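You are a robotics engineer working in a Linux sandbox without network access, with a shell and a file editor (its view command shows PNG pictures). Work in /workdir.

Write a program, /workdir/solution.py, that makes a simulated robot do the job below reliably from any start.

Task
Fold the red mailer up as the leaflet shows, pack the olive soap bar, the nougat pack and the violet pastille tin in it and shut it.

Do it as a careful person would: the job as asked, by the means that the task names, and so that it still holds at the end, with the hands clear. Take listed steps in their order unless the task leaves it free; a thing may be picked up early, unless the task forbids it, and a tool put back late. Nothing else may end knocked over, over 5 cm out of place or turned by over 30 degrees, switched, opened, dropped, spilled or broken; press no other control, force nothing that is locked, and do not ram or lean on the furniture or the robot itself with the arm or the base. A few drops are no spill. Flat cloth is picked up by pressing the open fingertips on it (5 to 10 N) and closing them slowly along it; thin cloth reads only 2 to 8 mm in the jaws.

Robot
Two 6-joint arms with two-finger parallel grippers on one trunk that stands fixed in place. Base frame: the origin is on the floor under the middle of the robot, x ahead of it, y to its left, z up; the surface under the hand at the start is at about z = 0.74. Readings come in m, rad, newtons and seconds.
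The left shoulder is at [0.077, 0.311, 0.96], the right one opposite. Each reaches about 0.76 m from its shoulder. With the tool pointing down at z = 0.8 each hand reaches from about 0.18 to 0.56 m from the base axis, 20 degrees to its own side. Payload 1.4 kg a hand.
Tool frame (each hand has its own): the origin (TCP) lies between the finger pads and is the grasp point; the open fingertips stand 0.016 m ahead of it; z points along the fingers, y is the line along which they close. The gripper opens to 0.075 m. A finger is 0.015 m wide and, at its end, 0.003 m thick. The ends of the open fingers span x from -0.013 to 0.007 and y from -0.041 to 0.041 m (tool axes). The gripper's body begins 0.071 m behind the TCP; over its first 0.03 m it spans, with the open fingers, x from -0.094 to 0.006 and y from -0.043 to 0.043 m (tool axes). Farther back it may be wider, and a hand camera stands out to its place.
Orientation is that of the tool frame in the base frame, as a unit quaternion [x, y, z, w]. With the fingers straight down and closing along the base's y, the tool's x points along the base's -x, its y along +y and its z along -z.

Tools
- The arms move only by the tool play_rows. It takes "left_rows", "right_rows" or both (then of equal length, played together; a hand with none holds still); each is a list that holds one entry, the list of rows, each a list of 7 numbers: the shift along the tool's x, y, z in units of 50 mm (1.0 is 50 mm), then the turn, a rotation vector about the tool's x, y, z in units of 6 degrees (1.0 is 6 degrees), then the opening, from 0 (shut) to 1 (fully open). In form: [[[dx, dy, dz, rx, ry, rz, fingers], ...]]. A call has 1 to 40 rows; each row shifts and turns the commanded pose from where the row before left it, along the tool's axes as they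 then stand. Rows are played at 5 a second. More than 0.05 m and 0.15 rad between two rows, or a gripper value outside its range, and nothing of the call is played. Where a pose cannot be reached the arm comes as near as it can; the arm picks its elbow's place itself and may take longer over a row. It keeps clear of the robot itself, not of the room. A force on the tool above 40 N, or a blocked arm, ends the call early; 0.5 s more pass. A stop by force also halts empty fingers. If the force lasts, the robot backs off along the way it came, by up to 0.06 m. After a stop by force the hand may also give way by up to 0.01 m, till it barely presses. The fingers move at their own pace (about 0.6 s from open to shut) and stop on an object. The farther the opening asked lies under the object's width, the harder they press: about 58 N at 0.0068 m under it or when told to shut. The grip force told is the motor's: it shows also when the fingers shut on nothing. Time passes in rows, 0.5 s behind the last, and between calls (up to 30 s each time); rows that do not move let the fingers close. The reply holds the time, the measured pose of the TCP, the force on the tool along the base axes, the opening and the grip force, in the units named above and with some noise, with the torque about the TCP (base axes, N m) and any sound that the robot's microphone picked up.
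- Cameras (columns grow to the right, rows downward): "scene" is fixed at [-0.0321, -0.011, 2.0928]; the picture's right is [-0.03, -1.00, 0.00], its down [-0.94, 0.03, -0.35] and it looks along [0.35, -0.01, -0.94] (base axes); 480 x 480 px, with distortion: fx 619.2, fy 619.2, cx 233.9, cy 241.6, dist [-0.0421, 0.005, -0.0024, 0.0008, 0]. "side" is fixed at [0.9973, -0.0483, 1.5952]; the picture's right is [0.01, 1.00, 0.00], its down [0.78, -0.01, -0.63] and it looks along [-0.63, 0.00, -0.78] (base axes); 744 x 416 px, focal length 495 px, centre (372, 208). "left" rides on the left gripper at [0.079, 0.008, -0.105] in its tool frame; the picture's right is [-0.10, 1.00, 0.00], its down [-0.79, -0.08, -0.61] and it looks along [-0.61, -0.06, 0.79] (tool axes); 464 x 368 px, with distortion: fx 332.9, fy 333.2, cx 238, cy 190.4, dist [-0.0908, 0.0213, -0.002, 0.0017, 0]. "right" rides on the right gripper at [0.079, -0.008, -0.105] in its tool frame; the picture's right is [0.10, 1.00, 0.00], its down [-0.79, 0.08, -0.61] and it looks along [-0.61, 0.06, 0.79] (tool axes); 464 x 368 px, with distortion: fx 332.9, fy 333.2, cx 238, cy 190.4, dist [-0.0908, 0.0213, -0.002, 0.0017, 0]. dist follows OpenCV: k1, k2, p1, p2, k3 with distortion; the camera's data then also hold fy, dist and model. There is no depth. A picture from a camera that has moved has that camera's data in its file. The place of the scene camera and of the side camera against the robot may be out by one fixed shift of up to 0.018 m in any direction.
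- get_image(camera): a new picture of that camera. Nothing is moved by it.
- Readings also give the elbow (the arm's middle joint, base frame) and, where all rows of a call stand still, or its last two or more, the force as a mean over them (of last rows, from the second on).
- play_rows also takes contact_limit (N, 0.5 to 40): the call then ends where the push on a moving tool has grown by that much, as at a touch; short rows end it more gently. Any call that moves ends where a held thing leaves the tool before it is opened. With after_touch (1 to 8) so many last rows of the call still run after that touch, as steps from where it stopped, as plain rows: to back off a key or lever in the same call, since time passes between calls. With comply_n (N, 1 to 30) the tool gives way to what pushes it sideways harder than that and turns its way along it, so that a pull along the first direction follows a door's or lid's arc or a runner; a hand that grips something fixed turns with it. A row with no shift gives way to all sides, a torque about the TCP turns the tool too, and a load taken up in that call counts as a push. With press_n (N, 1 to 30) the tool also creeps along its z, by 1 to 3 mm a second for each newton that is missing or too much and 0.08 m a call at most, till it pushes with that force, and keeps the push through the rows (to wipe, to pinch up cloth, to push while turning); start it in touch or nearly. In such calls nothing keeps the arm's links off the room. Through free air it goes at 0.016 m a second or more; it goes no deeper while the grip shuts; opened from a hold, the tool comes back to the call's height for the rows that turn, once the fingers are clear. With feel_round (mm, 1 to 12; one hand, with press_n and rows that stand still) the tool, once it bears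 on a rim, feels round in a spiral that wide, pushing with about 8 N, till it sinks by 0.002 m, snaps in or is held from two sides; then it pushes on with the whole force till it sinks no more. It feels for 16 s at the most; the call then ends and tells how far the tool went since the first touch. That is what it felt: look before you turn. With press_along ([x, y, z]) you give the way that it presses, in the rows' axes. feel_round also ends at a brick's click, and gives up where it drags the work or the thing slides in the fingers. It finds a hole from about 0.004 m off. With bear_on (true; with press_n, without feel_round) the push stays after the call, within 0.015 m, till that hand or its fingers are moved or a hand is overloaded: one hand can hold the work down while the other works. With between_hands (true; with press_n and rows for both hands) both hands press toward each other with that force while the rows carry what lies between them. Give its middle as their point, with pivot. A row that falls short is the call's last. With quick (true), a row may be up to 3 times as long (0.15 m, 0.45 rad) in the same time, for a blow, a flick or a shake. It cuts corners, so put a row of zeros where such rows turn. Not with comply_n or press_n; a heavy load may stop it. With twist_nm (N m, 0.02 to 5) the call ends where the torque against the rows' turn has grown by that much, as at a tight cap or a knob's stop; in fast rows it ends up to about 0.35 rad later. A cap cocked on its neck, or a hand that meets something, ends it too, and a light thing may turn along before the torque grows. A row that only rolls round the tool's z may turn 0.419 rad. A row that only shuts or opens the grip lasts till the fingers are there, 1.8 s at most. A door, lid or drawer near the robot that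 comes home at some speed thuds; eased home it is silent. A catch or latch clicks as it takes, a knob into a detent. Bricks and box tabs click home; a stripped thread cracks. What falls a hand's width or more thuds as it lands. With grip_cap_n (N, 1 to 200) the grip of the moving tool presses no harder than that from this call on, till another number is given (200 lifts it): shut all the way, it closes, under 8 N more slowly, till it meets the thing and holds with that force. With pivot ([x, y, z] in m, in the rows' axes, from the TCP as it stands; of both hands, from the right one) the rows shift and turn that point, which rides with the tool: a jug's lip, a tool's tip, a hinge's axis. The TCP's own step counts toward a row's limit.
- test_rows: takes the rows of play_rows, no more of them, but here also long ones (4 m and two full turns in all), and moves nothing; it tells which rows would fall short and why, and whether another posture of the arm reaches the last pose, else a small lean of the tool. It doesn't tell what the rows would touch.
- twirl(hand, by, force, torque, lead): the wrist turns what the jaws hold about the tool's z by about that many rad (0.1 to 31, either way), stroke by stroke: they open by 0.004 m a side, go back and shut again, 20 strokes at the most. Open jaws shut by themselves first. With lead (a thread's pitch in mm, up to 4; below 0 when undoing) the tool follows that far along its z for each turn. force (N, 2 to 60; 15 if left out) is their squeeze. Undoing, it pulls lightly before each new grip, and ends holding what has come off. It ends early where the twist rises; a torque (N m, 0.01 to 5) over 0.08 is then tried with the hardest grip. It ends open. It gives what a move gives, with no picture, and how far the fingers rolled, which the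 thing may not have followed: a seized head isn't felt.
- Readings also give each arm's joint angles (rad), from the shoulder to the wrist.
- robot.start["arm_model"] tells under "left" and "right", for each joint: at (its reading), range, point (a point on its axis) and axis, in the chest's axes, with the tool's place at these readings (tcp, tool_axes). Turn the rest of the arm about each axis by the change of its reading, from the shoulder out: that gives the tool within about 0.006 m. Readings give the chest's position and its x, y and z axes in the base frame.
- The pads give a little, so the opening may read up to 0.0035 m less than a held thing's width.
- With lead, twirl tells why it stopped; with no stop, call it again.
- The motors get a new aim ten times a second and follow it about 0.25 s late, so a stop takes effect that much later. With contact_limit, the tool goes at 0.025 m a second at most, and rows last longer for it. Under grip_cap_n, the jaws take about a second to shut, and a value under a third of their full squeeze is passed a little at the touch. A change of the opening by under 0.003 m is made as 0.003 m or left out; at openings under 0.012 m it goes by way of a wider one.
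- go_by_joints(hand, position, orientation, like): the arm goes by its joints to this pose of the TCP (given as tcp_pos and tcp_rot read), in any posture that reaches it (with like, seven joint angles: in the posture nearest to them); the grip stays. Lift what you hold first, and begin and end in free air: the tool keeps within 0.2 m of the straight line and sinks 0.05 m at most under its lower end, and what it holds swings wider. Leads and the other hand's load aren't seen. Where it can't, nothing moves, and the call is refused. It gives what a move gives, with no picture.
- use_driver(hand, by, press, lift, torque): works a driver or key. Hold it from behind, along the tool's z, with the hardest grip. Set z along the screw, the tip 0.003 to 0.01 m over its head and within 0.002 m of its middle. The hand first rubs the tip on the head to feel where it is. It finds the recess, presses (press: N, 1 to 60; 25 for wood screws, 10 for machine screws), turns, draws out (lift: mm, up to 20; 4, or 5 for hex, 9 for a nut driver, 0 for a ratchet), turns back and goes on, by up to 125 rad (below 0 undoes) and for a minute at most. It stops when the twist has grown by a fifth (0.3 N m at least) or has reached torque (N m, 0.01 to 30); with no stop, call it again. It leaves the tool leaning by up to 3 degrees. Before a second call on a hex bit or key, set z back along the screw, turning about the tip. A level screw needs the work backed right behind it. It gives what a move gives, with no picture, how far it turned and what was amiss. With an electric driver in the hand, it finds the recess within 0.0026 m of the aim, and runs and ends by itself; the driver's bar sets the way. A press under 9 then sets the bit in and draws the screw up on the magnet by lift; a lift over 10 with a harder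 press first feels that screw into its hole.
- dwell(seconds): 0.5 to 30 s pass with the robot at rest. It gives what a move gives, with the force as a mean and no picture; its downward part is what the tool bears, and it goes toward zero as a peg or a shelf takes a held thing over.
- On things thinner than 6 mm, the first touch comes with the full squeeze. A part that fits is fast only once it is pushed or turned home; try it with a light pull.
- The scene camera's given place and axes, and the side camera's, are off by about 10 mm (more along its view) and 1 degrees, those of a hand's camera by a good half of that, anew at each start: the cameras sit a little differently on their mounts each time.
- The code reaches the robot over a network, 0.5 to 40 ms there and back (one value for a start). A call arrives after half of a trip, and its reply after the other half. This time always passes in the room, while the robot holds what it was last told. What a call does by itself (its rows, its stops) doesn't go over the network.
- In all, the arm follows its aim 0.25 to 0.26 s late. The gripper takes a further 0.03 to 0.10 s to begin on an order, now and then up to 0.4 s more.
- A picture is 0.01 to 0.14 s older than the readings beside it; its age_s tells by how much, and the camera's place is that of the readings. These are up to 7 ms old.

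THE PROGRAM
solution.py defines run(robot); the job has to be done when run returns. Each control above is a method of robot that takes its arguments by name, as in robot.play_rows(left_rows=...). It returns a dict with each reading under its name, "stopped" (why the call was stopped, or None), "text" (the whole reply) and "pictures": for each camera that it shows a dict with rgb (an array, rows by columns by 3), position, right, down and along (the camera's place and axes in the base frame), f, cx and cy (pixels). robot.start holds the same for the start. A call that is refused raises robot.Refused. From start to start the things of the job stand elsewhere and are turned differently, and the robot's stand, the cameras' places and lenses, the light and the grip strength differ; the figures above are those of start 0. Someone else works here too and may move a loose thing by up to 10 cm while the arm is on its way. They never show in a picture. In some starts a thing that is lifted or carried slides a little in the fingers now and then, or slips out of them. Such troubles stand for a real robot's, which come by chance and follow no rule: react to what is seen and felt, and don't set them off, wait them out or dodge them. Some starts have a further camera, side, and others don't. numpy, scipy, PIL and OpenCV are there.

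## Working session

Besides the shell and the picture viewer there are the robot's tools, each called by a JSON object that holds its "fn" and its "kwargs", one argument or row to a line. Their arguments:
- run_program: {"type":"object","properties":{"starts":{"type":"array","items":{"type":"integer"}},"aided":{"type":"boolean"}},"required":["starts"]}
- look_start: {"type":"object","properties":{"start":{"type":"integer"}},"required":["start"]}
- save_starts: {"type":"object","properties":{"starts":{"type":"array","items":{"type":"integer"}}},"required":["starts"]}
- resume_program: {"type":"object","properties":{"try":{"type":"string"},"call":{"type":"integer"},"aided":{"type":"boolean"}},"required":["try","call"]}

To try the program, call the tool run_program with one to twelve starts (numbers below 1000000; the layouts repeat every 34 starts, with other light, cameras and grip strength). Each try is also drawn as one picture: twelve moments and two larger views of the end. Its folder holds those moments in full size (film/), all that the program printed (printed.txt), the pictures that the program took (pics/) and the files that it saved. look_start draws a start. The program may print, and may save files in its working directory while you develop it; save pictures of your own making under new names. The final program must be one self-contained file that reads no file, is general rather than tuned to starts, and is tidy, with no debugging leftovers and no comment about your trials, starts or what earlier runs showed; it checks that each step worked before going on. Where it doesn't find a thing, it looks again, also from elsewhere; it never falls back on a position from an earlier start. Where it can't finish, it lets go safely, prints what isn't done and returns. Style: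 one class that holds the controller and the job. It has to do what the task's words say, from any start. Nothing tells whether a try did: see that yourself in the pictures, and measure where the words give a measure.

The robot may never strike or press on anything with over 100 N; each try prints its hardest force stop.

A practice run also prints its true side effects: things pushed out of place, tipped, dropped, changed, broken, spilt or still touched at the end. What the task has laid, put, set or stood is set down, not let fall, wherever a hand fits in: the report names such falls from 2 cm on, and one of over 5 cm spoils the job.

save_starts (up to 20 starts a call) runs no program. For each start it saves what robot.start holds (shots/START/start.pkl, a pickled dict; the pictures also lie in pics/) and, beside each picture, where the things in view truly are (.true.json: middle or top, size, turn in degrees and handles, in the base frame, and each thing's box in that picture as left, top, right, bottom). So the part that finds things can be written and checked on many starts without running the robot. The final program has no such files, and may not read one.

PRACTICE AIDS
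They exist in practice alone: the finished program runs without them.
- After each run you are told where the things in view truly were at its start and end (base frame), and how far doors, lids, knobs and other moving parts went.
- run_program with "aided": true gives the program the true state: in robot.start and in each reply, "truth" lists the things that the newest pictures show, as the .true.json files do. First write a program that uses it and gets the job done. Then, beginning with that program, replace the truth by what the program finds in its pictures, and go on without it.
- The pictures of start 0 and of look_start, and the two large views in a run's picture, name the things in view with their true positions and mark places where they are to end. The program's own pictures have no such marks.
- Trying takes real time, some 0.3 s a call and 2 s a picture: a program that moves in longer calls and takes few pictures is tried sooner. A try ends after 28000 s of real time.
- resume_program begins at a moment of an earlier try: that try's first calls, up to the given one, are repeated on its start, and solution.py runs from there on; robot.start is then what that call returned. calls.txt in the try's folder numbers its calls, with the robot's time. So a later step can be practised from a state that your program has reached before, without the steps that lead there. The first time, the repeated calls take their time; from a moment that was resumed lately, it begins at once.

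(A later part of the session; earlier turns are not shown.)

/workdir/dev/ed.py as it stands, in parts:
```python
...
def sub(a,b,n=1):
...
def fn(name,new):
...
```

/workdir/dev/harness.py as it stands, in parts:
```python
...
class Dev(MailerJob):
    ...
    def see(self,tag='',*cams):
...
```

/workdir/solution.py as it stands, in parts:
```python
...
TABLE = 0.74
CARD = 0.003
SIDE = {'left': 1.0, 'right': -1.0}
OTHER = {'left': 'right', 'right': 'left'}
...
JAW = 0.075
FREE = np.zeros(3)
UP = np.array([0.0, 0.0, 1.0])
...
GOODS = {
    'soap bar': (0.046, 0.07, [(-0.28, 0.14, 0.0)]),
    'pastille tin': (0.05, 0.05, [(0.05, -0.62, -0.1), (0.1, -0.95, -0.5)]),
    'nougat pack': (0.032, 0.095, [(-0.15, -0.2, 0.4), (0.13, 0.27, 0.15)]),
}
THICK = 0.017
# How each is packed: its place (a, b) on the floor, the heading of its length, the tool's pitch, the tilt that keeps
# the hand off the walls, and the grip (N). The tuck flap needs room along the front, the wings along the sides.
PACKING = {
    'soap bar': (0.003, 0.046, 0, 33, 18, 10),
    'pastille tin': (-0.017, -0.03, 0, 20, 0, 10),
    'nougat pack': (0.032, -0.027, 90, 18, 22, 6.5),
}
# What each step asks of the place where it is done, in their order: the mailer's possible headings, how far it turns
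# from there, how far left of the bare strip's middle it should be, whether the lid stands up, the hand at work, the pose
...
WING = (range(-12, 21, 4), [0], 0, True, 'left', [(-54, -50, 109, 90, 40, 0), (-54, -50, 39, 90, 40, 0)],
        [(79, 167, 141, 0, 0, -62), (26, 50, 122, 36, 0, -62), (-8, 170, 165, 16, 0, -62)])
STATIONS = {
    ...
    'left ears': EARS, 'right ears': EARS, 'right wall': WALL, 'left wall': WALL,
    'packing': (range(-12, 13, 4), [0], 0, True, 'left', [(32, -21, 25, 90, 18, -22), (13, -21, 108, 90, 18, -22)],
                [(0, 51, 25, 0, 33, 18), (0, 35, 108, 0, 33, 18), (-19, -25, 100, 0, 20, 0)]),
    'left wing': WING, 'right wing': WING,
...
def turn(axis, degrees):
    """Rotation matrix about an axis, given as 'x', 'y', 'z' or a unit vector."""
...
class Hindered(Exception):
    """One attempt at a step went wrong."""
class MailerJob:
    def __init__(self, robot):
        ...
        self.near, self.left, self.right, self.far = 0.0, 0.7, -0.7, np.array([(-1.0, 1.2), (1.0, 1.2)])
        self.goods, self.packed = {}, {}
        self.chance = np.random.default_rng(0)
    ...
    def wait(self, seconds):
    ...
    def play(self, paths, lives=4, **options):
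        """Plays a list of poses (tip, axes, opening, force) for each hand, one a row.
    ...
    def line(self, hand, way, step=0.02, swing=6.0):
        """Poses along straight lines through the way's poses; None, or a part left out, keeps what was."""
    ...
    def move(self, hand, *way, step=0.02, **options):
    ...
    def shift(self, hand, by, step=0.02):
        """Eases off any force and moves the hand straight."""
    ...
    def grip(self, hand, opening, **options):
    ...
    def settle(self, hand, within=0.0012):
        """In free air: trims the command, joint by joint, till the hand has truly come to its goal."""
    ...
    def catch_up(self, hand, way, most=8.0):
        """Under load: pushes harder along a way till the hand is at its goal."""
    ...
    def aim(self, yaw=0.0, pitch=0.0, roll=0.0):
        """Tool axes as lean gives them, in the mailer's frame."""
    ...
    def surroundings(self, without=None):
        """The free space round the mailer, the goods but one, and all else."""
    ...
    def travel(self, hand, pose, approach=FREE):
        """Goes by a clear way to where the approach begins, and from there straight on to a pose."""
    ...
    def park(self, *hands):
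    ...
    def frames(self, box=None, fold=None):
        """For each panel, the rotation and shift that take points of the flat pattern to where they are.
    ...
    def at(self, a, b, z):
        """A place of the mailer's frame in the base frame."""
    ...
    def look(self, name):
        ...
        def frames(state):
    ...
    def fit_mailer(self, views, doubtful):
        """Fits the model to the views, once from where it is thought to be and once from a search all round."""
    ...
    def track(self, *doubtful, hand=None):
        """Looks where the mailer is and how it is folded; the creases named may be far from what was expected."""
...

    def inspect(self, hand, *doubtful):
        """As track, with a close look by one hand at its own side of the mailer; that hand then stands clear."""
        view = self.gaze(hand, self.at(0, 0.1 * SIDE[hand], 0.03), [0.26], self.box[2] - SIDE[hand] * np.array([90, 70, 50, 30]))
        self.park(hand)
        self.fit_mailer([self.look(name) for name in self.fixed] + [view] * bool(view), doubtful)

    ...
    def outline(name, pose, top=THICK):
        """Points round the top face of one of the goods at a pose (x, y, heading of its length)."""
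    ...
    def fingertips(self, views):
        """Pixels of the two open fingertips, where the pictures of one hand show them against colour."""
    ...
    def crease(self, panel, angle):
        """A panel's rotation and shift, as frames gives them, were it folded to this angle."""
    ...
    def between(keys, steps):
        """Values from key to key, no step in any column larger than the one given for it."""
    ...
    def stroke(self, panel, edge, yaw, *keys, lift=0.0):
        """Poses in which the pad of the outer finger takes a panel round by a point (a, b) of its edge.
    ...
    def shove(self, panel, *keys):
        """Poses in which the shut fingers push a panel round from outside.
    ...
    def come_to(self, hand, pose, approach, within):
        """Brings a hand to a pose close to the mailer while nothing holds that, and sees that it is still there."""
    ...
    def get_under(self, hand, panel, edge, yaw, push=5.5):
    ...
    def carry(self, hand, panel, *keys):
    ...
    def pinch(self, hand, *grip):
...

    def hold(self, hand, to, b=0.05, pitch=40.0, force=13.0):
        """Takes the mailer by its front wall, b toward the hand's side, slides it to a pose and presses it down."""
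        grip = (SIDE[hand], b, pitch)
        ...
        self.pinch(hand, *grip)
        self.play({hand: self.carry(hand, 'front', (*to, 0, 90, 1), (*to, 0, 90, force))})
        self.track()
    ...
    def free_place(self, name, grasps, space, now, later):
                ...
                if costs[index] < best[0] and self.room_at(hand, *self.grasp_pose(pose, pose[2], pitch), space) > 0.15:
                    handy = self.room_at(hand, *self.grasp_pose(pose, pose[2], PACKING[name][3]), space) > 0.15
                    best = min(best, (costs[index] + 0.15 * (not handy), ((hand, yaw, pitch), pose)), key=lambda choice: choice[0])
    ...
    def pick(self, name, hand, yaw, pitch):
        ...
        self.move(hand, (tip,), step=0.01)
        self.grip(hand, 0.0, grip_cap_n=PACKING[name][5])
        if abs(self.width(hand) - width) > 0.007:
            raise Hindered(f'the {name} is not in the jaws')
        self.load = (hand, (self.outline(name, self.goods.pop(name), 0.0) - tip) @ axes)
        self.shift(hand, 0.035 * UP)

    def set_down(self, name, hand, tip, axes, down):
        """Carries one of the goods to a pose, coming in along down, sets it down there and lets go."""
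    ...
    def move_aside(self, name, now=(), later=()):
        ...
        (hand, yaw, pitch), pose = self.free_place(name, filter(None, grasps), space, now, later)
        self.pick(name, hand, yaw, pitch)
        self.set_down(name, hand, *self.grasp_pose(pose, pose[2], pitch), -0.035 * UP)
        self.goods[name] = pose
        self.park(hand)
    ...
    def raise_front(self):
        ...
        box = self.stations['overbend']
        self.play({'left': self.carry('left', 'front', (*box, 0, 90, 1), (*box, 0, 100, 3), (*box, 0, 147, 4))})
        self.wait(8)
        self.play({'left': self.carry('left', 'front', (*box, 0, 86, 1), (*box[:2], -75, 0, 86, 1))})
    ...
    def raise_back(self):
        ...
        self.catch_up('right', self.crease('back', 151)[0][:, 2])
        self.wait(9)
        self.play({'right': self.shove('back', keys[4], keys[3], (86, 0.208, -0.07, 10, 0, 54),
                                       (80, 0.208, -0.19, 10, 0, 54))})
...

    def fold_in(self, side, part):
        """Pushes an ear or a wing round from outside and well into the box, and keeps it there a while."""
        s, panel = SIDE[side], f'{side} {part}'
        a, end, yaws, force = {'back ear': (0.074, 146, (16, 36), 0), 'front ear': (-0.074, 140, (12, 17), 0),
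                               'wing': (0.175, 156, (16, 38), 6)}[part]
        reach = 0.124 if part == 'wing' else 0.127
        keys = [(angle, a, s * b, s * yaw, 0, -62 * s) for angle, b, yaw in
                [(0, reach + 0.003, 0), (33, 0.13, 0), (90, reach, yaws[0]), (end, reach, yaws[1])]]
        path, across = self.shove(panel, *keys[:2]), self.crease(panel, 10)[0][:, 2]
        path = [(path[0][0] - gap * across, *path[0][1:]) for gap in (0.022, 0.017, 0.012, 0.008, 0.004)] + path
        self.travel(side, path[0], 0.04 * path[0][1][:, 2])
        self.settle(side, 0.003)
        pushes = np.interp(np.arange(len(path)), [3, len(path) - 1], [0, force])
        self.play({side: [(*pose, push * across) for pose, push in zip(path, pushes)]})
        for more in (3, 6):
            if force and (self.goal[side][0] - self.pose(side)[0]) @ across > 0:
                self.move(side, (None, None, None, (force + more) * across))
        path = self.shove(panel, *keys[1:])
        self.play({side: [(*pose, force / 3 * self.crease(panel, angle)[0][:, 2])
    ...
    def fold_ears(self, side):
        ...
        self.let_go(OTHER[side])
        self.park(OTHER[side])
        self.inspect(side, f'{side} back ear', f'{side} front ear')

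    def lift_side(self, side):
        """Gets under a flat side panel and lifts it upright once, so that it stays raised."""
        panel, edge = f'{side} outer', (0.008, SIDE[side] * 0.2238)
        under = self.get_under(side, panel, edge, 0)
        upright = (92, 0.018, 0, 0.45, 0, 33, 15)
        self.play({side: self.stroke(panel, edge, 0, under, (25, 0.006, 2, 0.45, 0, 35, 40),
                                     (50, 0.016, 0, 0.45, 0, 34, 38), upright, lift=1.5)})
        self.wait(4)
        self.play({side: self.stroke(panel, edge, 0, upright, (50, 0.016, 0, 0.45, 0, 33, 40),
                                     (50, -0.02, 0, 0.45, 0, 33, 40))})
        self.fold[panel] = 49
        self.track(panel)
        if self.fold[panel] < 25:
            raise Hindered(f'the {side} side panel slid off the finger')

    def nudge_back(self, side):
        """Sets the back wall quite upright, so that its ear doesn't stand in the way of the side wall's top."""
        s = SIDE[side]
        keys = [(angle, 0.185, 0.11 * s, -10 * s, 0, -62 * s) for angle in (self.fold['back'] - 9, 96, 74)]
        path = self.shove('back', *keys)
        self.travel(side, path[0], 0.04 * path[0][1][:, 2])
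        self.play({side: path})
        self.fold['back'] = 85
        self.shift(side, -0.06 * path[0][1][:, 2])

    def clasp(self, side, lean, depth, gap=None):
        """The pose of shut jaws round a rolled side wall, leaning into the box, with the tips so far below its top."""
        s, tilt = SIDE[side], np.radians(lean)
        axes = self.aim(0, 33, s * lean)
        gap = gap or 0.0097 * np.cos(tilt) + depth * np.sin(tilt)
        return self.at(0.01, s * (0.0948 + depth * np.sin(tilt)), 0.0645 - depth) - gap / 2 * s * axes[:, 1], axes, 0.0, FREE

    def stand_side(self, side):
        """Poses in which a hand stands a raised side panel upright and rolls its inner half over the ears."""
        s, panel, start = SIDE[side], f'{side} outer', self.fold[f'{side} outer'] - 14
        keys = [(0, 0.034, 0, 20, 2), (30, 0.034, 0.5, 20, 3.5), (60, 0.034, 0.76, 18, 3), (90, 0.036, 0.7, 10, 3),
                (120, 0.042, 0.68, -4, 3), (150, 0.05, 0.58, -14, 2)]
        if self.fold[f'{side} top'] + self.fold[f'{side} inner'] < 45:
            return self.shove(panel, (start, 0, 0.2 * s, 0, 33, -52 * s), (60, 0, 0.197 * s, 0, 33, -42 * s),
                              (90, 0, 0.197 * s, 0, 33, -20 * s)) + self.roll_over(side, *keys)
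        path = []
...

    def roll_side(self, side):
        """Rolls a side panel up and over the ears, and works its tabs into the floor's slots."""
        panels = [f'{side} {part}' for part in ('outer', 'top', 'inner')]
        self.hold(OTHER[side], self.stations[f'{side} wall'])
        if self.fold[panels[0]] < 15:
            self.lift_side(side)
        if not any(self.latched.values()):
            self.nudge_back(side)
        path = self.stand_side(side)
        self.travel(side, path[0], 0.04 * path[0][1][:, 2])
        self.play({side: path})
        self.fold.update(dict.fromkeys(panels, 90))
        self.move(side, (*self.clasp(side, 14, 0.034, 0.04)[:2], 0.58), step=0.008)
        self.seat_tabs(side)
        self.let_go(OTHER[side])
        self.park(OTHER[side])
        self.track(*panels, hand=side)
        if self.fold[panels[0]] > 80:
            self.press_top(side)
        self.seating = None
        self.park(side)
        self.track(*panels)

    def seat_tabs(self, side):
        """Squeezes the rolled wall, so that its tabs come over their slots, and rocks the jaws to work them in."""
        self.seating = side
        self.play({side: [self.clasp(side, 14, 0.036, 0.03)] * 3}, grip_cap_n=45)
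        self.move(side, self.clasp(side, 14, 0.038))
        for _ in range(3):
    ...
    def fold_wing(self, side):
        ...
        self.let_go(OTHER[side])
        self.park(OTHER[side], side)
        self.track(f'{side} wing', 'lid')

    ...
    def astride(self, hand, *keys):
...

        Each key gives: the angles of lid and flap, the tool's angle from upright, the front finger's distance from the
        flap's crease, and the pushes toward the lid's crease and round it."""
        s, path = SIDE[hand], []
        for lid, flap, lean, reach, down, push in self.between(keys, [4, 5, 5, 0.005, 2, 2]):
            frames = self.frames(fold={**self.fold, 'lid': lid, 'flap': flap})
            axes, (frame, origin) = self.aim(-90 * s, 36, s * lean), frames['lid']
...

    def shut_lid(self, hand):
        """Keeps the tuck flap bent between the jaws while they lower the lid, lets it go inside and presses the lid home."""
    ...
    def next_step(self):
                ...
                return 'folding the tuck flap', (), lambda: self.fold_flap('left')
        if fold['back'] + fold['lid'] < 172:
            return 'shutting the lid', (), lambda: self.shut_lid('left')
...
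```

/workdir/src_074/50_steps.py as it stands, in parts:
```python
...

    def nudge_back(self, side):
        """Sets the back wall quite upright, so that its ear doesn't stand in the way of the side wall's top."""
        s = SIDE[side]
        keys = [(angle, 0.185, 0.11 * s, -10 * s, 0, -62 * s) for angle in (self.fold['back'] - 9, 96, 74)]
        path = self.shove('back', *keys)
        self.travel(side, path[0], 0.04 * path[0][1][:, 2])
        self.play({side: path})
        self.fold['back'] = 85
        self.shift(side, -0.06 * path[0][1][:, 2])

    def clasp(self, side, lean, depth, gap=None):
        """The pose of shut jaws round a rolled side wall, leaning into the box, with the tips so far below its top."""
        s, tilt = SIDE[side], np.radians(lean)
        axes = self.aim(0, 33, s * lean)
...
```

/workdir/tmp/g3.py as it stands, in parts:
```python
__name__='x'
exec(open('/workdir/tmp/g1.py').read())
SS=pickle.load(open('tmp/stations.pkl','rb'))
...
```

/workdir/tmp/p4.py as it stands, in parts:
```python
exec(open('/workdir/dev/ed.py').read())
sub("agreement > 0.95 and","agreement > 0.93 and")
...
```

```bash
cd /workdir && cat > tmp/p5.py <<'E'
exec(open('/workdir/dev/ed.py').read())
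# ---- goods
sub("""    'pastille tin': (0.05, 0.05, [(0.05, -0.62, -0.1), (0.1, -0.95, -0.5)]),
    'nougat pack': (0.032, 0.095, [(-0.15, -0.2, 0.4), (0.13, 0.27, 0.15)]),
""","""    'nougat pack': (0.032, 0.095, [(-0.15, -0.2, 0.4), (0.13, 0.27, 0.15)]),
    'pastille tin': (0.05, 0.05, [(0.05, -0.62, -0.1), (0.1, -0.95, -0.5)]),
""")
sub("""# How each is packed: its place (a, b) on the floor, the heading of its length, the tool's pitch, the tilt that keeps
# the hand off the walls, and the grip (N). The tuck flap needs room along the front, the wings along the sides.
PACKING = {
    'soap bar': (0.003, 0.046, 0, 33, 18, 10),
    'pastille tin': (-0.017, -0.03, 0, 20, 0, 10),
    'nougat pack': (0.032, -0.027, 90, 18, 22, 6.5),
}
""","""# How each is packed: where (a, b) it comes down, how far it then slides toward the back, the heading of its length, the
# tool's pitch, the tilt that keeps the hand off the walls, and the grip (N). The tuck flap needs room along the front,
# the wings along the sides.
Packing = collections.namedtuple('Packing', 'a b slide heading pitch tilt grip')
PACKING = {
    'soap bar': Packing(0.004, 0.048, 0.003, 0, 33, 18, 10),
    'nougat pack': Packing(0.028, -0.029, 0.004, 90, 18, 20, 6.5),
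    'pastille tin': Packing(-0.018, -0.03, 0.008, 0, 22, 0, 10),
}
# How an ear or a wing is pushed round: the fingertips' a on it, then for each key its angle, their b and the tool's yaw.
TUCKS = {
    'back ear': (0.074, [(0, 0.13, 0), (33, 0.13, 0), (90, 0.127, 16), (153, 0.127, 38)]),
    'front ear': (-0.074, [(0, 0.13, 0), (33, 0.13, 0), (90, 0.127, 12), (151, 0.127, 19)]),
    'wing': (0.17, [(0, 0.117, 36), (25, 0.12, 36), (60, 0.13, 36), (156, 0.126, 38)]),
}
""")
sub("PACKING[name][3]","PACKING[name].pitch",0)
sub("PACKING[name][5]","PACKING[name].grip")
sub("[(79, 167, 141, 0, 0, -62), (26, 50, 122, 36, 0, -62), (-8, 170, 165, 16, 0, -62)])","[(70, 145, 135, 36, 0, -62), (26, 50, 122, 36, 0, -62), (-30, 160, 160, 36, 0, -62)])")
sub("[(32, -21, 25, 90, 18, -22), (13, -21, 108, 90, 18, -22)]","[(32, -23, 20, 90, 18, -20), (11, -23, 108, 90, 18, -20)]")
sub("(-19, -25, 100, 0, 20, 0)","(-19, -30, 100, 0, 22, 0)")
sub("self.goods, self.packed = {}, {}","self.goods, self.packed, self.carried = {}, {}, set()")
fn('gaze','''
    def gaze(self, hand, point, distances, yaws, slope=0):
        """Has a hand's camera look at a point, slope degrees off straight down or near that; None if it can't."""
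        space, choices = self.surroundings(), []
        for distance, yaw, pitch in itertools.product(distances, yaws, slope + np.arange(-25, 21, 10)):
            axes = self.lean(yaw, pitch)
            ray = axes @ [-0.42, 0, 0.91]
            tip = point - distance * ray - axes @ self.mount[hand][0]
            room = min(self.room_at(hand, tip, axes, space), 10 * (space(tip) - 0.02), 0.2)
            wish = np.cos(np.radians(pitch + 25 - slope)) - distance / 2 - abs(yaw - yaws[0]) / 3000
            choices.append((room + wish - 9 * (room < 0.05), tip, axes))
        score, tip, axes = max(choices, key=lambda choice: choice[0])
        if score < 0:
            return None
        self.travel(hand, (tip, axes, 1.0))
        return self.look(hand)
''')
sub("""        \"\"\"Takes one of the goods, after a last look at it from close by.\"\"\"""","""        \"\"\"Takes one of the goods after a last look from close by; gives the middle of its underside in tool axes.\"\"\"""")
sub("""        self.load = (hand, (self.outline(name, self.goods.pop(name), 0.0) - tip) @ axes)
        self.shift(hand, 0.035 * UP)
""","""        tip, axes = self.pose(hand)
        underside = (self.outline(name, self.goods.pop(name), 0.0) - tip) @ axes
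        self.load = (hand, underside)
        self.shift(hand, (0.085 if pose[1] < self.right + 0.09 else 0.04) * UP)
        return underside.mean(axis=0) * [1, 0, 1]
""")
fn('set_down','''
    def set_down(self, name, hand, tip, axes, down, slide=FREE):
        """Carries one of the goods to a pose, coming in along down, sets it down there, slides it on and lets go."""
        width = GOODS[name][0]
        self.travel(hand, (tip - down, axes, 0.0), -0.01 * UP)
        self.settle(hand, 0.002)
        if self.width(hand) < width - 0.008:
            raise Hindered(f'the {name} has slipped out')
        self.move(hand, (tip - 0.009 * down / -down[2],), step=0.012)
        self.load = None
        with contextlib.suppress(Hindered):
            self.settle(hand, 0.002)
        self.move(hand, (tip + 0.003 * UP,), (tip + slide,), (tip + slide - 0.002 * UP,), step=0.004)
        self.move(hand, (tip + slide, None, (width + 0.007) / JAW), (None,))
        self.move(hand, (tip + 0.015 * UP,), (tip - 1.2 * down,), step=0.012, grip_cap_n=200)
''')
sub("""        self.pick(name, hand, yaw, pitch)
        self.set_down(name, hand, *self.grasp_pose(pose, pose[2], pitch), -0.035 * UP)
""","""        held, axes = self.pick(name, hand, yaw, pitch), self.lean(pose[2], pitch)
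        self.set_down(name, hand, [*pose[:2], TABLE] - axes @ held, axes, -(0.085 if pose[1] < self.right + 0.09 else 0.04) * UP)
""")
fn('pack','''
    def look_inside(self, name, hand):
        """Looks for one of the goods in the box; gives its place (a, b) there and its heading, or None."""
        view = self.gaze(hand, self.at(0, PACKING[name].b / 2, 0.02), [0.25, 0.3, 0.36],
                         self.box[2] - SIDE[hand] * np.array([0, 30, 60, 90]))
        self.park(hand)
        views = [self.look(camera) for camera in self.fixed]
        self.fit_mailer(views, ())
        pose = self.spot(name, views + [view] * bool(view), self.box, inside=True)
        if pose is not None:
            pose = turn('z', -self.box[2]) @ (pose - self.box)
            return pose if (np.abs(pose[:2]) < [0.045, 0.075]).all() else None

    def put_in(self, name, hand, yaw, pitch):
        """Takes one of the goods and sets it down in its place in the box."""
        a, b, slide, heading, _, tilt, _ = PACKING[name]
        self.carried.add(name)
        held = self.pick(name, hand, yaw, pitch)
        self.track()
        level = turn('z', self.box[2])
        tilted = level @ (turn('y', -tilt) if heading else turn('x', tilt * np.sign(b)))
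        axes = tilted @ self.lean(-SIDE[hand] * heading, pitch)
        underside = self.at(a, b, CARD + GOODS[name][0] / 2 * np.sin(np.radians(tilt)))
        self.set_down(name, hand, underside - axes @ held, axes, -0.085 * (UP + tilted[:, 2] * [0.6, 0.6, 0]),
                      slide * level[:, 0])

    def push_home(self, name, pose):
        """Slides one of the goods that lies amiss in the box toward its place, under the fingertips."""
        a, b, slide = PACKING[name][:3]
        hand = 'left' if pose[1] > 0 else 'right'
        spot = np.clip(pose[:2], [-0.03, -0.055], [0.015, 0.055])
        to = np.clip(spot + 1.2 * ([a + slide, b] - pose[:2]), [-0.03, -0.055], [0.02, 0.055])
        tip, end = self.at(*spot, CARD + THICK), self.at(*to, CARD + THICK)
        self.travel(hand, (tip + 0.02 * UP, self.aim(0, 20), 0.0), -0.05 * UP)
        self.settle(hand, 0.003)
        self.move(hand, (tip,), (None, None, None, -3.5 * UP), (end, None, None, 25 * (end - tip) - 3.5 * UP), step=0.006)
        self.shift(hand, 0.09 * UP)
        return self.look_inside(name, hand)

    def pack(self, name):
        """Packs one of the goods, and sees that it lies clear of where the tuck flap and the wings will come."""
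        self.slide(self.stations['packing'])
        pose = self.look_inside(name, 'left') if name in self.carried else None
        if pose is None:
            self.find(name)
            grasp = self.best_grasp(name, self.goods[name], [PACKING[name].pitch], SIDE, self.surroundings(name))
            if grasp is None:
                return self.move_aside(name)
            self.put_in(name, *grasp)
            pose = self.look_inside(name, grasp[0])
        for pushes in range(3):
            if pose is None:
                raise Hindered(f'the {name} is not in the box')
            a, b, _ = self.outline(name, pose).T
            astray = np.linalg.norm(pose[:2] - PACKING[name][:2]) > 0.025 and not pushes
            if pushes == 2 or not astray and a.min() > -0.044 and np.abs(b[a < 0.015]).max(initial=0) < 0.081:
                break
            pose = self.push_home(name, pose)
        self.packed[name] = pose
''')
# ---- walls
sub("""(*box, 0, 147, 4))})
        self.wait(8)""","""(*box, 0, 147, 4))})
        self.wait(12)""")
sub("""        self.wait(9)
""","""        self.wait(22)
""")
fn('fold_in','''
    def fold_in(self, side, part):
        """Pushes an ear or a wing round from outside and well into the box, and keeps it there a while."""
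        s, panel = SIDE[side], f'{side} {part}'
        a, keys = TUCKS[part]
        keys = [(angle, a, s * b, s * yaw, 0, -62 * s) for angle, b, yaw in keys]
        path, across, home = self.shove(panel, *keys), *(self.crease(panel, angle)[0][:, 2] for angle in (10, keys[-1][0]))
        path = [(path[0][0] - gap * across, *path[0][1:]) for gap in (0.022, 0.017, 0.012, 0.008, 0.004)] + path
        self.travel(side, path[0], 0.04 * path[0][1][:, 2])
        self.settle(side, 0.003)
        self.play({side: path + [(*path[-1], (2 if part == 'wing' else 1) * home)]})
        self.catch_up(side, home, 5)
        self.wait(12)
        if part == 'wing':
            self.play({side: self.shove(panel, keys[-1], (80, *keys[-1][1:]))})
        self.fold[panel] = 85
        self.shift(side, -0.09 * self.goal[side][1][:, 2])
''')
sub("""    def inspect(self, hand, *doubtful):
        \"\"\"As track, with a close look by one hand at its own side of the mailer; that hand then stands clear.\"\"\"
        view = self.gaze(hand, self.at(0, 0.1 * SIDE[hand], 0.03), [0.26], self.box[2] - SIDE[hand] * np.array([90, 70, 50, 30]))
        self.park(hand)
        self.fit_mailer([self.look(name) for name in self.fixed] + [view] * bool(view), doubtful)""",
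"""    def inspect(self, hands, place, yaws, slope, *doubtful):
        \"\"\"As track, with a close look by each of these hands, which then stand clear.

        The place (a, b, z) to look at and the yaws to look along are given for the left hand.\"\"\"
        views = []
        for hand in hands:
            s = SIDE[hand]
            views.append(self.gaze(hand, self.at(*np.multiply(place, [1, s, 1])), [0.26, 0.3],
                                   self.box[2] + s * np.array(yaws), slope))
            self.park(hand)
        self.fit_mailer([self.look(name) for name in self.fixed] + list(filter(None, views)), doubtful)""")
sub("self.inspect(side, f'{side} back ear', f'{side} front ear')","self.inspect([side], (0, 0.1, 0.03), (-90, -70, -50, -30), 0, f'{side} back ear', f'{side} front ear')")
sub("""        self.park(OTHER[side], side)
        self.track(f'{side} wing', 'lid')""","""        self.park(OTHER[side])
        self.inspect([side], (0.04, 0.09, 0.11), (0, -15, -30, 15), 45, f'{side} wing', 'lid')""")
sub("""    def hold(self, hand, to, b=0.05, pitch=40.0, force=13.0):
        \"\"\"Takes the mailer by its front wall, b toward the hand's side, slides it to a pose and presses it down.\"\"\"""",
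"""    def hold(self, hand, to, b=0.05, pitch=40.0, force=13.0, front=90.0):
        \"\"\"Takes the mailer by its front wall, b toward the hand's side, slides it to a pose and presses it down.\"\"\"""")
sub("(*to, 0, 90, 1), (*to, 0, 90, force))})","(*to, 0, front, 1), (*to, 0, front, force))})")
fn('lift_side','''
    def lift_side(self, side):
        """Gets under a flat side panel and lifts it upright once, so that it stays raised."""
        panel, top, edge = f'{side} outer', f'{side} top', (0.008, SIDE[side] * 0.2238)
        if self.fold[top] + self.fold[f'{side} inner'] < 15:
            under = self.get_under(side, panel, edge, 0)
            upright = (92, 0.018, 0, 0.45, 0, 33, 15)
            self.play({side: self.stroke(panel, edge, 0, under, (25, 0.006, 2, 0.45, 0, 35, 40),
                                         (50, 0.016, 0, 0.45, 0, 34, 38), upright, lift=1.5)})
            self.wait(4)
            self.play({side: self.stroke(panel, edge, 0, upright, (50, 0.016, 0, 0.45, 0, 33, 40),
                                         (50, -0.02, 0, 0.45, 0, 33, 40))})
            self.fold[panel] = 49
            self.track(panel)
            if self.fold[panel] > 25:
                return
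            self.fold.update({panel: 0, top: 2 * self.fold[panel]})
            self.track(top)
            if self.fold[top] < 15:
                raise Hindered(f'the {side} side panel slid off the finger')
        self.pull_side(side)

    def pull_side(self, side):
        """Where only the inner half of a side panel has come up: pinches that and pulls the outer half up by it."""
        s, outer, top, inner = SIDE[side], f'{side} outer', f'{side} top', f'{side} inner'

        def pose(angle, bend, out, opening):
            frame, origin = self.frames(fold={**self.fold, outer: angle, top: bend - self.fold[inner]})[inner]
            return origin + frame @ [0.008, s * (0.208 + out), 0], self.aim(0, 15, s * (angle + bend - 90)), opening

        angle, bend = self.fold[outer], self.fold[top] + self.fold[inner]
        self.travel(side, pose(angle, max(bend, 30), 0.03, 0.45), -0.02 * UP)
        self.settle(side, 0.002)
        self.move(side, pose(angle, max(bend, 30), 0, 0.45), (None, None, 0.0), (None,))
        if not 0.001 < self.width(side) < 0.008:
            raise Hindered(f'the {side} side panel is not in the jaws')
        self.play({side: [pose(*key, 0, 0.0) for key in self.between([(angle, max(bend, 30)), (35, 25), (86, 15)], [4, 4])]})
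        self.wait(4)
        self.play({side: [pose(*key) for key in self.between(
            [(86, 15, 0, 0), (48, 20, 0, 0), (48, 20, 0, 0.45), (48, 20, 0.04, 0.45)], [4, 4, 0.01, 0.15])]})
        self.fold.update({outer: 48, top: 20 - self.fold[inner]})
        self.track(outer, top)
        if self.fold[outer] < 25:
            raise Hindered(f'the {side} side panel does not stay up')
''')
fn('nudge_back','''
    def nudge_back(self, hand, meanwhile=None):
        """Sets the back wall quite upright, so that its ears don't stand in the way of the side walls' tops."""
        s = SIDE[hand]
        path = self.shove('back', *[(angle, 0.185, 0.11 * s, -10 * s, 0, -62 * s) for angle in (self.fold['back'] - 9, 96)])
        self.travel(hand, path[0], 0.04 * path[0][1][:, 2])
        self.play({hand: path})
        if meanwhile:
            meanwhile()
        self.play({hand: path[::-1]})
        self.fold['back'] = 85
        self.shift(hand, -0.06 * path[0][1][:, 2])
''')
fn('roll_side','''
    def roll_side(self, side):
        """Rolls a side panel up and over the ears, and works its tabs into the floor's slots."""
        panels, holder = [f'{side} {part}' for part in ('outer', 'top', 'inner')], OTHER[side]
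        first = not self.latched[holder]
        front = 83 if first else 90
        self.hold(holder, self.stations[f'{side} wall'], front=front)
        if self.fold[panels[0]] < 20:
            self.lift_side(side)
        if first:
            self.fold['front'] = front
            self.play({holder: self.carry(holder, 'front', (*self.box, 0, 90, 13))})
            self.nudge_back(side)
        path = self.stand_side(side)
        self.travel(side, path[0], 0.04 * path[0][1][:, 2])
        self.play({side: path})
        self.fold.update(dict.fromkeys(panels, 90))
        self.move(side, (*self.clasp(side, 14, 0.034, 0.04)[:2], 0.58), step=0.008)
        self.seat_tabs(side)
        self.let_go(holder)
        self.park(holder)
        self.track(*panels, hand=side)
        if self.fold[panels[0]] > 80 and self.fold[panels[1]] + self.fold[panels[2]] > 160:
            self.press_top(side)
        self.seating = None
        self.park(side)
        self.track(*panels)
''')
fn('seat_tabs','''
    def rock(self, side):
        """Rocks the jaws round a rolled wall, a few times at most, till its tabs click into their slots."""
        for _ in range(3):
            self.grip(side, (self.width(side) + 0.005) / JAW)
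            self.move(side, (*self.clasp(side, 2, 0.036)[:2], 0.013 / JAW, FREE), step=0.003)
            self.grip(side, 0.0)
            self.move(side, (*self.clasp(side, 14, 0.036)[:3], -7 * UP), step=0.003)
            if self.latched[side]:
                break

    def seat_tabs(self, side):
        """Squeezes the rolled wall, so that its tabs come over their slots, works them in and lets go.

        If they don't click, the hand that holds the mailer props its back wall up for another go."""
        holder, self.seating = OTHER[side], side
        self.play({side: [self.clasp(side, 14, 0.036, 0.03)] * 3}, grip_cap_n=45)
        self.move(side, self.clasp(side, 14, 0.038))
        self.rock(side)
        if not any(self.latched.values()):
            self.let_go(holder)
            self.nudge_back(holder, lambda: self.rock(side))
            self.pinch(holder, SIDE[holder], 0.05, 40)
            self.move(holder, (None, None, None, -10 * UP))
        self.grip(side, (self.width(side) + 0.005) / JAW)
        self.move(side, (None, None, 0.6, FREE), (None,), grip_cap_n=200)
        self.let_go(side, 0.8)
        if not self.latched[side]:
            self.move(side, (self.goal[side][0] + 0.05 * UP, None, 1.0))
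''')
# ---- lid
fn('shut_lid','''
    def lower_lid(self, hand):
        """Keeps the tuck flap bent between the jaws while they lower the lid, till the flap is inside the front wall."""
        lid = self.fold['lid']
        keys = [(lid + 2, self.fold['flap'], 0.046, 0, 0), (lid + 5, max(95, self.fold['flap']), 0.046, 2.5, 0),
                (lid + 3, 112, 0.042, 2.5, 0), (lid + 2, 124, 0.036, 2.5, 0), (lid + 6, 124, 0.036, 3, 2.5)]
        keys += [key for key in [(20, 123, 0.036, 2.5, 3.5), (40, 122, 0.035, 2, 3.5), (56, 121, 0.034, 2, 3.5),
                                 (70, 120, 0.032, 1.5, 3.5)] if key[0] > lid + 6]
        tip, axes, opening, _ = self.astride(hand, keys[0])[0]
        self.come_to(hand, (tip - 0.012 * axes[:, 2], axes, opening), -0.01 * UP, 0.002)
        self.play({hand: self.line(hand, [(tip,)], 0.008) + self.astride(hand, *keys)})
        self.catch_up(hand, self.crease('lid', 70)[0][:, 2], 7)

    def on_lid(self, hand, *keys):
        """Poses in which the rear finger bears on the lid.

        Each key gives: the lid's angle, the gap of the jaws, the tool's angle from upright and the push."""
        s, path = SIDE[hand], []
        for lid, gap, lean, push in self.between(keys, [4, 0.008, 5, 2]):
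            axes, (frame, origin) = self.aim(-90 * s, 36, s * lean), self.crease('lid', lid)
            path.append((origin + frame @ [0.1896, 0.012 * s, -CARD / 2] - gap / 2 * s * axes[:, 1], axes, gap / JAW,
                         push * frame[:, 2]))
        return path

    def shut_lid(self, hand):
        """Lowers the lid, presses it home, and looks from both sides whether it stays shut with flap and wings inside."""
        self.slide(self.stations['lid'])
        if self.fold['lid'] < 62:
            self.lower_lid(hand)
            push = np.linalg.norm(self.goal[hand][3])
            keys = [(70, 0.037, 35, push), (74, 0.045, 14, push), (78, 0.065, 5, push), (90, 0.07, 0, 9)]
        else:
            keys = [(self.fold['lid'] - 12, 0.07, 0, 0), (self.fold['lid'], 0.07, 0, 0), (91, 0.07, 0, 13)]
            self.come_to(hand, self.on_lid(hand, keys[0])[0][:3], -0.02 * UP, 0.003)
        self.play({hand: self.on_lid(hand, *keys)})
        self.wait(10)
        self.fold.update(lid=90, flap=90)
        self.shift(hand, 0.06 * UP)
        self.wait(5)
        self.inspect([hand, OTHER[hand]], (-0.02, 0.05, 0.05), (-75, -60, -90, -45), 60, 'lid', 'flap', 'left wing', 'right wing')
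''')
sub("""        Each key gives: the angles of lid and flap, the tool's angle from upright, the front finger's distance from the
        flap's crease, and the pushes toward the lid's crease and round it.\"\"\"
        s, path = SIDE[hand], []
        for lid, flap, lean, reach, down, push in self.between(keys, [4, 5, 5, 0.005, 2, 2]):
""","""        Each key gives: the angles of lid and flap, the front finger's distance from the flap's crease, and the pushes
        toward the lid's crease and round it.\"\"\"
        s, path = SIDE[hand], []
        for lid, flap, reach, down, push in self.between(keys, [4, 5, 0.005, 2, 2]):
            lean = np.interp(lid, [10, 20, 40, 56, 70], [2, 5, 15, 27, 35])
""")
sub("""        if fold['back'] + fold['lid'] < 172:""","""        if fold['back'] + fold['lid'] < 174:""")
E
python3 tmp/p5.py && python3 dev/mk.py full && python3 -m pyflakes solution.py 2>/dev/null | head; grep -n "def plan_station" -B3 src/42_plan.py | head -5; ls tmp/*.py | tr '\n' ' '; grep -ln "stations.pkl" tmp/*.py
```

```text
13-        links = (self.forward(hand, joints + self.offset[hand])[2][:, 2:] - places[:, None]) @ turns
14-        return np.minimum(self.ease(hand, tip, axes, space), 0.1 + 12 * (card.query(links)[0].min(axis=1) - 0.04)), joints
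15-
16:    def plan_station(self, name, space):
tmp/all.py tmp/c8.py tmp/cal.py tmp/cal2.py tmp/col.py tmp/col2.py tmp/col3.py tmp/col4.py tmp/d.py tmp/ds.py tmp/e.py tmp/e1.py tmp/fit1.py tmp/fit2.py tmp/fit3.py tmp/g1.py tmp/g2.py tmp/g3.py tmp/geo.py tmp/k.py tmp/k0.py tmp/lay.py tmp/lay2.py tmp/p1.py tmp/p2.py tmp/p3.py tmp/p4.py tmp/p5.py tmp/q.py tmp/r.py tmp/r1.py tmp/r2.py tmp/r3.py tmp/reach.py tmp/rect.py tmp/sv.py tmp/t.py tmp/t1.py tmp/t2.py tmp/table.py tmp/tips.py tmp/top.py tmp/tr.py tmp/tr2.py tmp/g2.py
tmp/g3.py
```

```bash
cd /workdir && cat > dev/dry.py <<'E'
# dry.py layouts [variant]: kinematic dry run of the whole job (no robot); prints reach and clearance trouble per step
__name__='x'
exec(open('/workdir/tmp/g1.py').read())
import sys,traceback
class Dry(MailerJob):
    def note(s,t):
        if t not in s.notes: s.notes.append(t)
    def play(s,paths,lives=4,**o):
        n=max(map(len,paths.values())); who=sys._getframe(1).f_code.co_name
        f=sys._getframe(1)
        while f.f_code.co_name in('move','shift','grip','travel','come_to','park','let_go'): f=f.f_back
        who=f.f_code.co_name
        for i in range(n):
            for h,p in paths.items():
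                s.goal[h]=(*p[min(i,len(p)-1)],FREE)[:4]; s.sent[h]=s.command(h,s.goal[h][0],s.goal[h][1],s.goal[h][3])
                j,m=s.motor_joints(h,*s.goal[h][:2])
                if m<0.0: s.bad[who+'.'+h[0]]=min(s.bad.get(who+'.'+h[0],(0,0)),(round(m,2),int(np.minimum(j-JOINT_LOW,JOINT_HIGH-j).argmin())+1))
            a=s.apart({h:s.inverse(h,*s.sent[h])[0] for h in SIDE})
            if a<0: s.bad[who+'.apart']=min(s.bad.get(who+'.apart',(0,0)),(round(a,3),0))
            if s.seating and who=='rock' and (VAR!='prop' or s.goal[OTHER[s.seating]][0][2]>TABLE+.1 or any(s.latched.values())): s.latched[s.seating]=True
    def pose(s,h): return s.goal[h][:2] if hasattr(s,'goal') else super().pose(h)
    def width(s,h):
        n=sys._getframe(1).f_locals.get('name'); return GOODS[n][0] if n in GOODS else .003
    def wait(s,t): pass
    def look(s,n): return {'name':n}
    def fit_mailer(s,v,d):
        if VAR=='pull' and sys._getframe(2).f_code.co_name=='lift_side' and 'outer' in d[0]: s.fold[d[0]]=13
    def gaze(s,*a,**k):
        v=super().gaze(*a,**k)
        if not v: s.note('nogaze:'+sys._getframe(2).f_code.co_name+a[0][0])
        elif len(a)>4 and a[4]: s.slopes.append(int(np.degrees(np.arccos(-(s.goal[a[0]][1]@[-.42,0,.91])[2]))))
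        return v
    def find(s,n,views=None): s.goods[n]=s.goods.get(n,s.keep.get(n))
    def pull_nearer(s,n): s.note('pull'+n[0]); s.goods[n]=s.goods[n]+[-.1,0,0]
    def spot(s,n,views,around=None,inside=False):
        if inside:
            p=PACKING[n]; off=np.array([-.03,0,0]) if VAR=='push' and sys._getframe(2).f_code.co_name=='pack' else 0
            return s.box+turn('z',s.box[2])@(np.array([p.a+p.slide,p.b,p.heading])+off)
        return s.goods[n]
    def recover(s): raise
VAR=sys.argv[2] if len(sys.argv)>2 else ''
for k in eval(sys.argv[1]):
    J=setup(k); J.__class__=Dry; J.notes=[]; J.bad={}; J.keep={}; J.slopes=[]; t0=time.time()
    sp=J.free_space(*[J.clutter()]) if 0 else None
    g,J.goods=J.goods,{}; sp=J.free_space(J.clutter()); J.stations={n:J.plan_station(n,sp) for n in STATIONS}; J.goods=g
    try:
        import io
        with contextlib.redirect_stdout(io.StringIO()) as o: J.park(*SIDE); J.do()
        end=o.getvalue()[:8] if 'shut.' in o.getvalue() else o.getvalue()
    except Exception as e: end='ERR '+' < '.join(f.name for f in traceback.extract_tb(e.__traceback__)[:1:-1])+' '+repr(e)
    print(k,end,*J.notes,' '.join('%s%s/%d'%(a,*b) for a,b in J.bad.items()),J.slopes,'%.0fs'%(time.time()-t0),flush=True)
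E
(timeout 570 python3 dev/dry.py 'range(0,34,2)' > tmp/r1.txt 2>&1 & timeout 570 python3 dev/dry.py 'range(1,34,2)' > tmp/r2.txt 2>&1; wait); cat tmp/r1.txt tmp/r2.txt | cut -c1-300
```

```text
0 The mail  [44, 44, 59, 59] 26s
2 The mail pulls fold_flap.l-0.2/3 [44, 44, 59, 59] 25s
4 The mail pulls fold_flap.l-0.01/4 [44, 44, 59, 59] 26s
6 The mail  [44, 44, 59, 59] 25s
8 The mail  [44, 44, 59, 59] 26s
10 The mail  [44, 44, 59, 59] 28s
12 The mail fold_flap.l-0.2/3 [44, 44, 59, 59] 24s
14 The mail raise_front.l-2.25/6 pick.r-0.07/3 fold_flap.l-0.2/3 [44, 44, 59, 59] 27s
16 The mail  [44, 44, 59, 59] 24s
18 The mail pulls fold_flap.l-0.01/4 [44, 44, 59, 59] 25s
20 The mail  [44, 44, 59, 59] 27s
22 The mail  [44, 44, 59, 59] 27s
24 The mail fold_flap.l-0.2/3 [44, 44, 59, 59] 26s
26 The mail fold_flap.l-0.29/3 [44, 44, 59, 59] 27s
28 The mail pulls fold_flap.l-0.29/3 [44, 44, 59, 59] 29s
30 The mail fold_flap.l-0.2/3 [44, 44, 59, 59] 27s
32 The mail drag.apart-0.002/0 fold_flap.l-0.2/3 [44, 44, 59, 59] 35s
1 The mail fold_flap.l-0.01/4 [44, 44, 59, 59] 26s
3 The mail fold_flap.l-0.2/3 [44, 44, 59, 59] 25s
5 The mail pick.r-0.07/3 fold_flap.l-0.01/4 [44, 44, 59, 59] 26s
7 The mail  [44, 44, 59, 59] 25s
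9 The mail fold_flap.l-0.01/4 [44, 44, 59, 59] 26s
11 The mail raise_front.l-1.55/6 [44, 44, 59, 59] 27s
13 The mail raise_front.l-1.07/6 [44, 44, 59, 59] 27s
15 The mail  [44, 44, 59, 59] 23s
17 The mail pulln  [44, 44, 59, 59] 25s
19 The mail fold_flap.l-0.29/3 [44, 44, 59, 59] 23s
21 The mail fold_flap.l-0.29/3 [44, 44, 59, 59] 26s
23 The mail pulln fold_flap.l-0.01/4 [44, 44, 59, 59] 29s
25 The mail  [44, 44, 59, 59] 27s
27 The mail pulls  [44, 44, 59, 59] 27s
29 The mail fold_flap.l-0.2/3 [44, 44, 59, 59] 27s
31 The mail  [44, 44, 59, 59] 28s
33 The mail  [44, 44, 59, 59] 30s
```

```bash
cd /workdir && python3 - <<'E'
t=open('dev/dry.py').read()
t=t.replace("    def fit_mailer(s,v,d):\n","    def fit_mailer(s,v,d):\n        s.box=np.r_[s.box[:2],wrap(s.box[2])]; s.fold.update(s.locked_creases())\n        if any(s.latched.values()): s.fold.update(back=89,front=90)\n")
open('dev/dry.py','w').write(t)
E
(for v in prop push; do timeout 280 python3 dev/dry.py '[2,4,14,26,19,21,8,32,5]' $v; done > tmp/r1.txt 2>&1 & timeout 570 python3 dev/dry.py '[2,4,14,26,19,21,8,32,5,15,18,28]' pull > tmp/r2.txt 2>&1; wait); cat tmp/r1.txt tmp/r2.txt | cut -c1-300
```

```text
2 The mail pulls seat_tabs.apart-0.008/0 nudge_back.l-4.38/4 pinch.l-0.21/4 pinch.apart-0.008/0 [44, 44, 59, 59] 31s
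4 The mail pulls seat_tabs.apart-0.015/0 nudge_back.l-2.75/4 pinch.l-0.34/4 pinch.apart-0.015/0 [44, 44, 59, 59] 29s
14 The mail seat_tabs.apart-0.008/0 nudge_back.l-4.38/4 pinch.l-0.21/4 pinch.apart-0.008/0 pick.r-0.07/3 [44, 44, 59, 59] 34s
26 The mail seat_tabs.apart-0.008/0 nudge_back.l-4.38/4 pinch.l-0.2/4 pinch.apart-0.008/0 [44, 44, 59, 59] 28s
19 The mail seat_tabs.apart-0.008/0 nudge_back.l-4.38/4 pinch.l-0.21/4 pinch.apart-0.008/0 [44, 44, 59, 59] 26s
21 The mail seat_tabs.apart-0.008/0 nudge_back.l-4.38/4 pinch.l-0.21/4 pinch.apart-0.008/0 [44, 44, 59, 59] 29s
8 The mail seat_tabs.apart-0.009/0 nudge_back.l-2.41/4 pinch.l-0.26/4 pinch.apart-0.009/0 [44, 44, 59, 59] 29s
32 The mail drag.apart-0.002/0 seat_tabs.apart-0.008/0 nudge_back.l-5.44/4 pinch.l-0.23/4 pinch.apart-0.008/0 [44, 44, 59, 59] 35s
5 The mail seat_tabs.apart-0.016/0 nudge_back.l-2.82/4 pinch.l-0.36/4 pinch.apart-0.016/0 pick.r-0.07/3 [44, 44, 59, 59] 27s
2 The mail pulls  [44, 44, 59, 59] 31s
4 The mail pulls  [44, 44, 59, 59] 30s
14 The mail pick.r-0.07/3 [44, 44, 59, 59] 34s
26 The mail  [44, 44, 59, 59] 30s
19 The mail  [44, 44, 59, 59] 28s
21 The mail  [44, 44, 59, 59] 28s
8 The mail  [44, 44, 59, 59] 28s
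32 The mail drag.apart-0.002/0 [44, 44, 59, 59] 35s
5 The mail pick.r-0.07/3 [44, 44, 59, 59] 32s
2 The mail pulls  [44, 44, 59, 59] 30s
4 The mail pulls  [44, 44, 59, 59] 29s
14 The mail pick.r-0.07/3 [44, 44, 59, 59] 33s
26 The mail pull_side.l-0.12/3 [44, 44, 59, 59] 28s
19 The mail pull_side.l-0.12/3 [44, 44, 59, 59] 27s
21 The mail pull_side.l-0.12/3 [44, 44, 59, 59] 29s
8 The mail  [44, 44, 59, 59] 30s
32 The mail drag.apart-0.002/0 pull_side.l-0.17/3 [44, 44, 59, 59] 35s
5 The mail pick.r-0.07/3 [44, 44, 59, 59] 28s
15 The mail  [44, 44, 59, 59] 27s
18 The mail pulls  [44, 44, 59, 59] 28s
28 The mail pulls pull_side.l-0.12/3 [44, 44, 59, 59] 30s
```

```bash
cd /workdir && cat > tmp/p6.py <<'E'
exec(open('/workdir/dev/ed.py').read())
sub("self.aim(0, 15, s * (angle + bend - 90))","self.aim(0, 28, s * (angle + bend - 90))")
fn('nudge_back','''
    def nudge_back(self, side):
        """Sets the back wall quite upright, so that its ear doesn't stand in the way of the side wall's top."""
        s = SIDE[side]
        keys = [(angle, 0.185, 0.11 * s, -10 * s, 0, -62 * s) for angle in (min(self.fold['back'], 80) - 9, 98, 74)]
        path = self.shove('back', *keys[:2])
        self.travel(side, path[0], 0.04 * path[0][1][:, 2])
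        self.play({side: path})
        self.wait(3)
        self.play({side: self.shove('back', *keys[1:])})
        self.fold['back'] = 85
        self.shift(side, -0.06 * path[0][1][:, 2])
''')
fn('rock','')
fn('seat_tabs','''
    def seat_tabs(self, side):
        """Squeezes the rolled wall, so that its tabs come over their slots, and rocks the jaws till they click in."""
        self.seating = side
        self.play({side: [self.clasp(side, 14, 0.036, 0.03)] * 3}, grip_cap_n=45)
        self.move(side, self.clasp(side, 14, 0.038))
        for press in (7, 7, 9, 11, 13):
            self.grip(side, (self.width(side) + 0.005) / JAW)
            self.move(side, (*self.clasp(side, 2, 0.036)[:2], 0.013 / JAW, FREE), step=0.003)
            self.grip(side, 0.0)
            self.move(side, (*self.clasp(side, 14, 0.036)[:3], -press * UP), step=0.003)
            if self.latched[side]:
                break
        self.grip(side, (self.width(side) + 0.005) / JAW)
        self.move(side, (None, None, 0.6, FREE), (None,), grip_cap_n=200)
        self.let_go(side, 0.8)
        if not self.latched[side]:
            self.move(side, (self.goal[side][0] + 0.06 * UP, None, 1.0))
''')
E
python3 tmp/p6.py; sed -i "s/who=='rock'/who=='seat_tabs'/" dev/dry.py
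cat > dev/full.py <<'E'
def experiment(J):
    J.until=UNTIL
    nb=J.nudge_back
    def nudge(side): nb(side); J.see('nudged','scene')
    J.nudge_back=nudge
    J.do()
E
timeout 280 python3 dev/dry.py '[26,32,15]' pull; python3 dev/mk.py full
```

```text
26 The mail  [44, 44, 59, 59] 28s
32 The mail drag.apart-0.002/0 [44, 44, 59, 59] 35s
15 The mail  [44, 44, 59, 59] 27s
```

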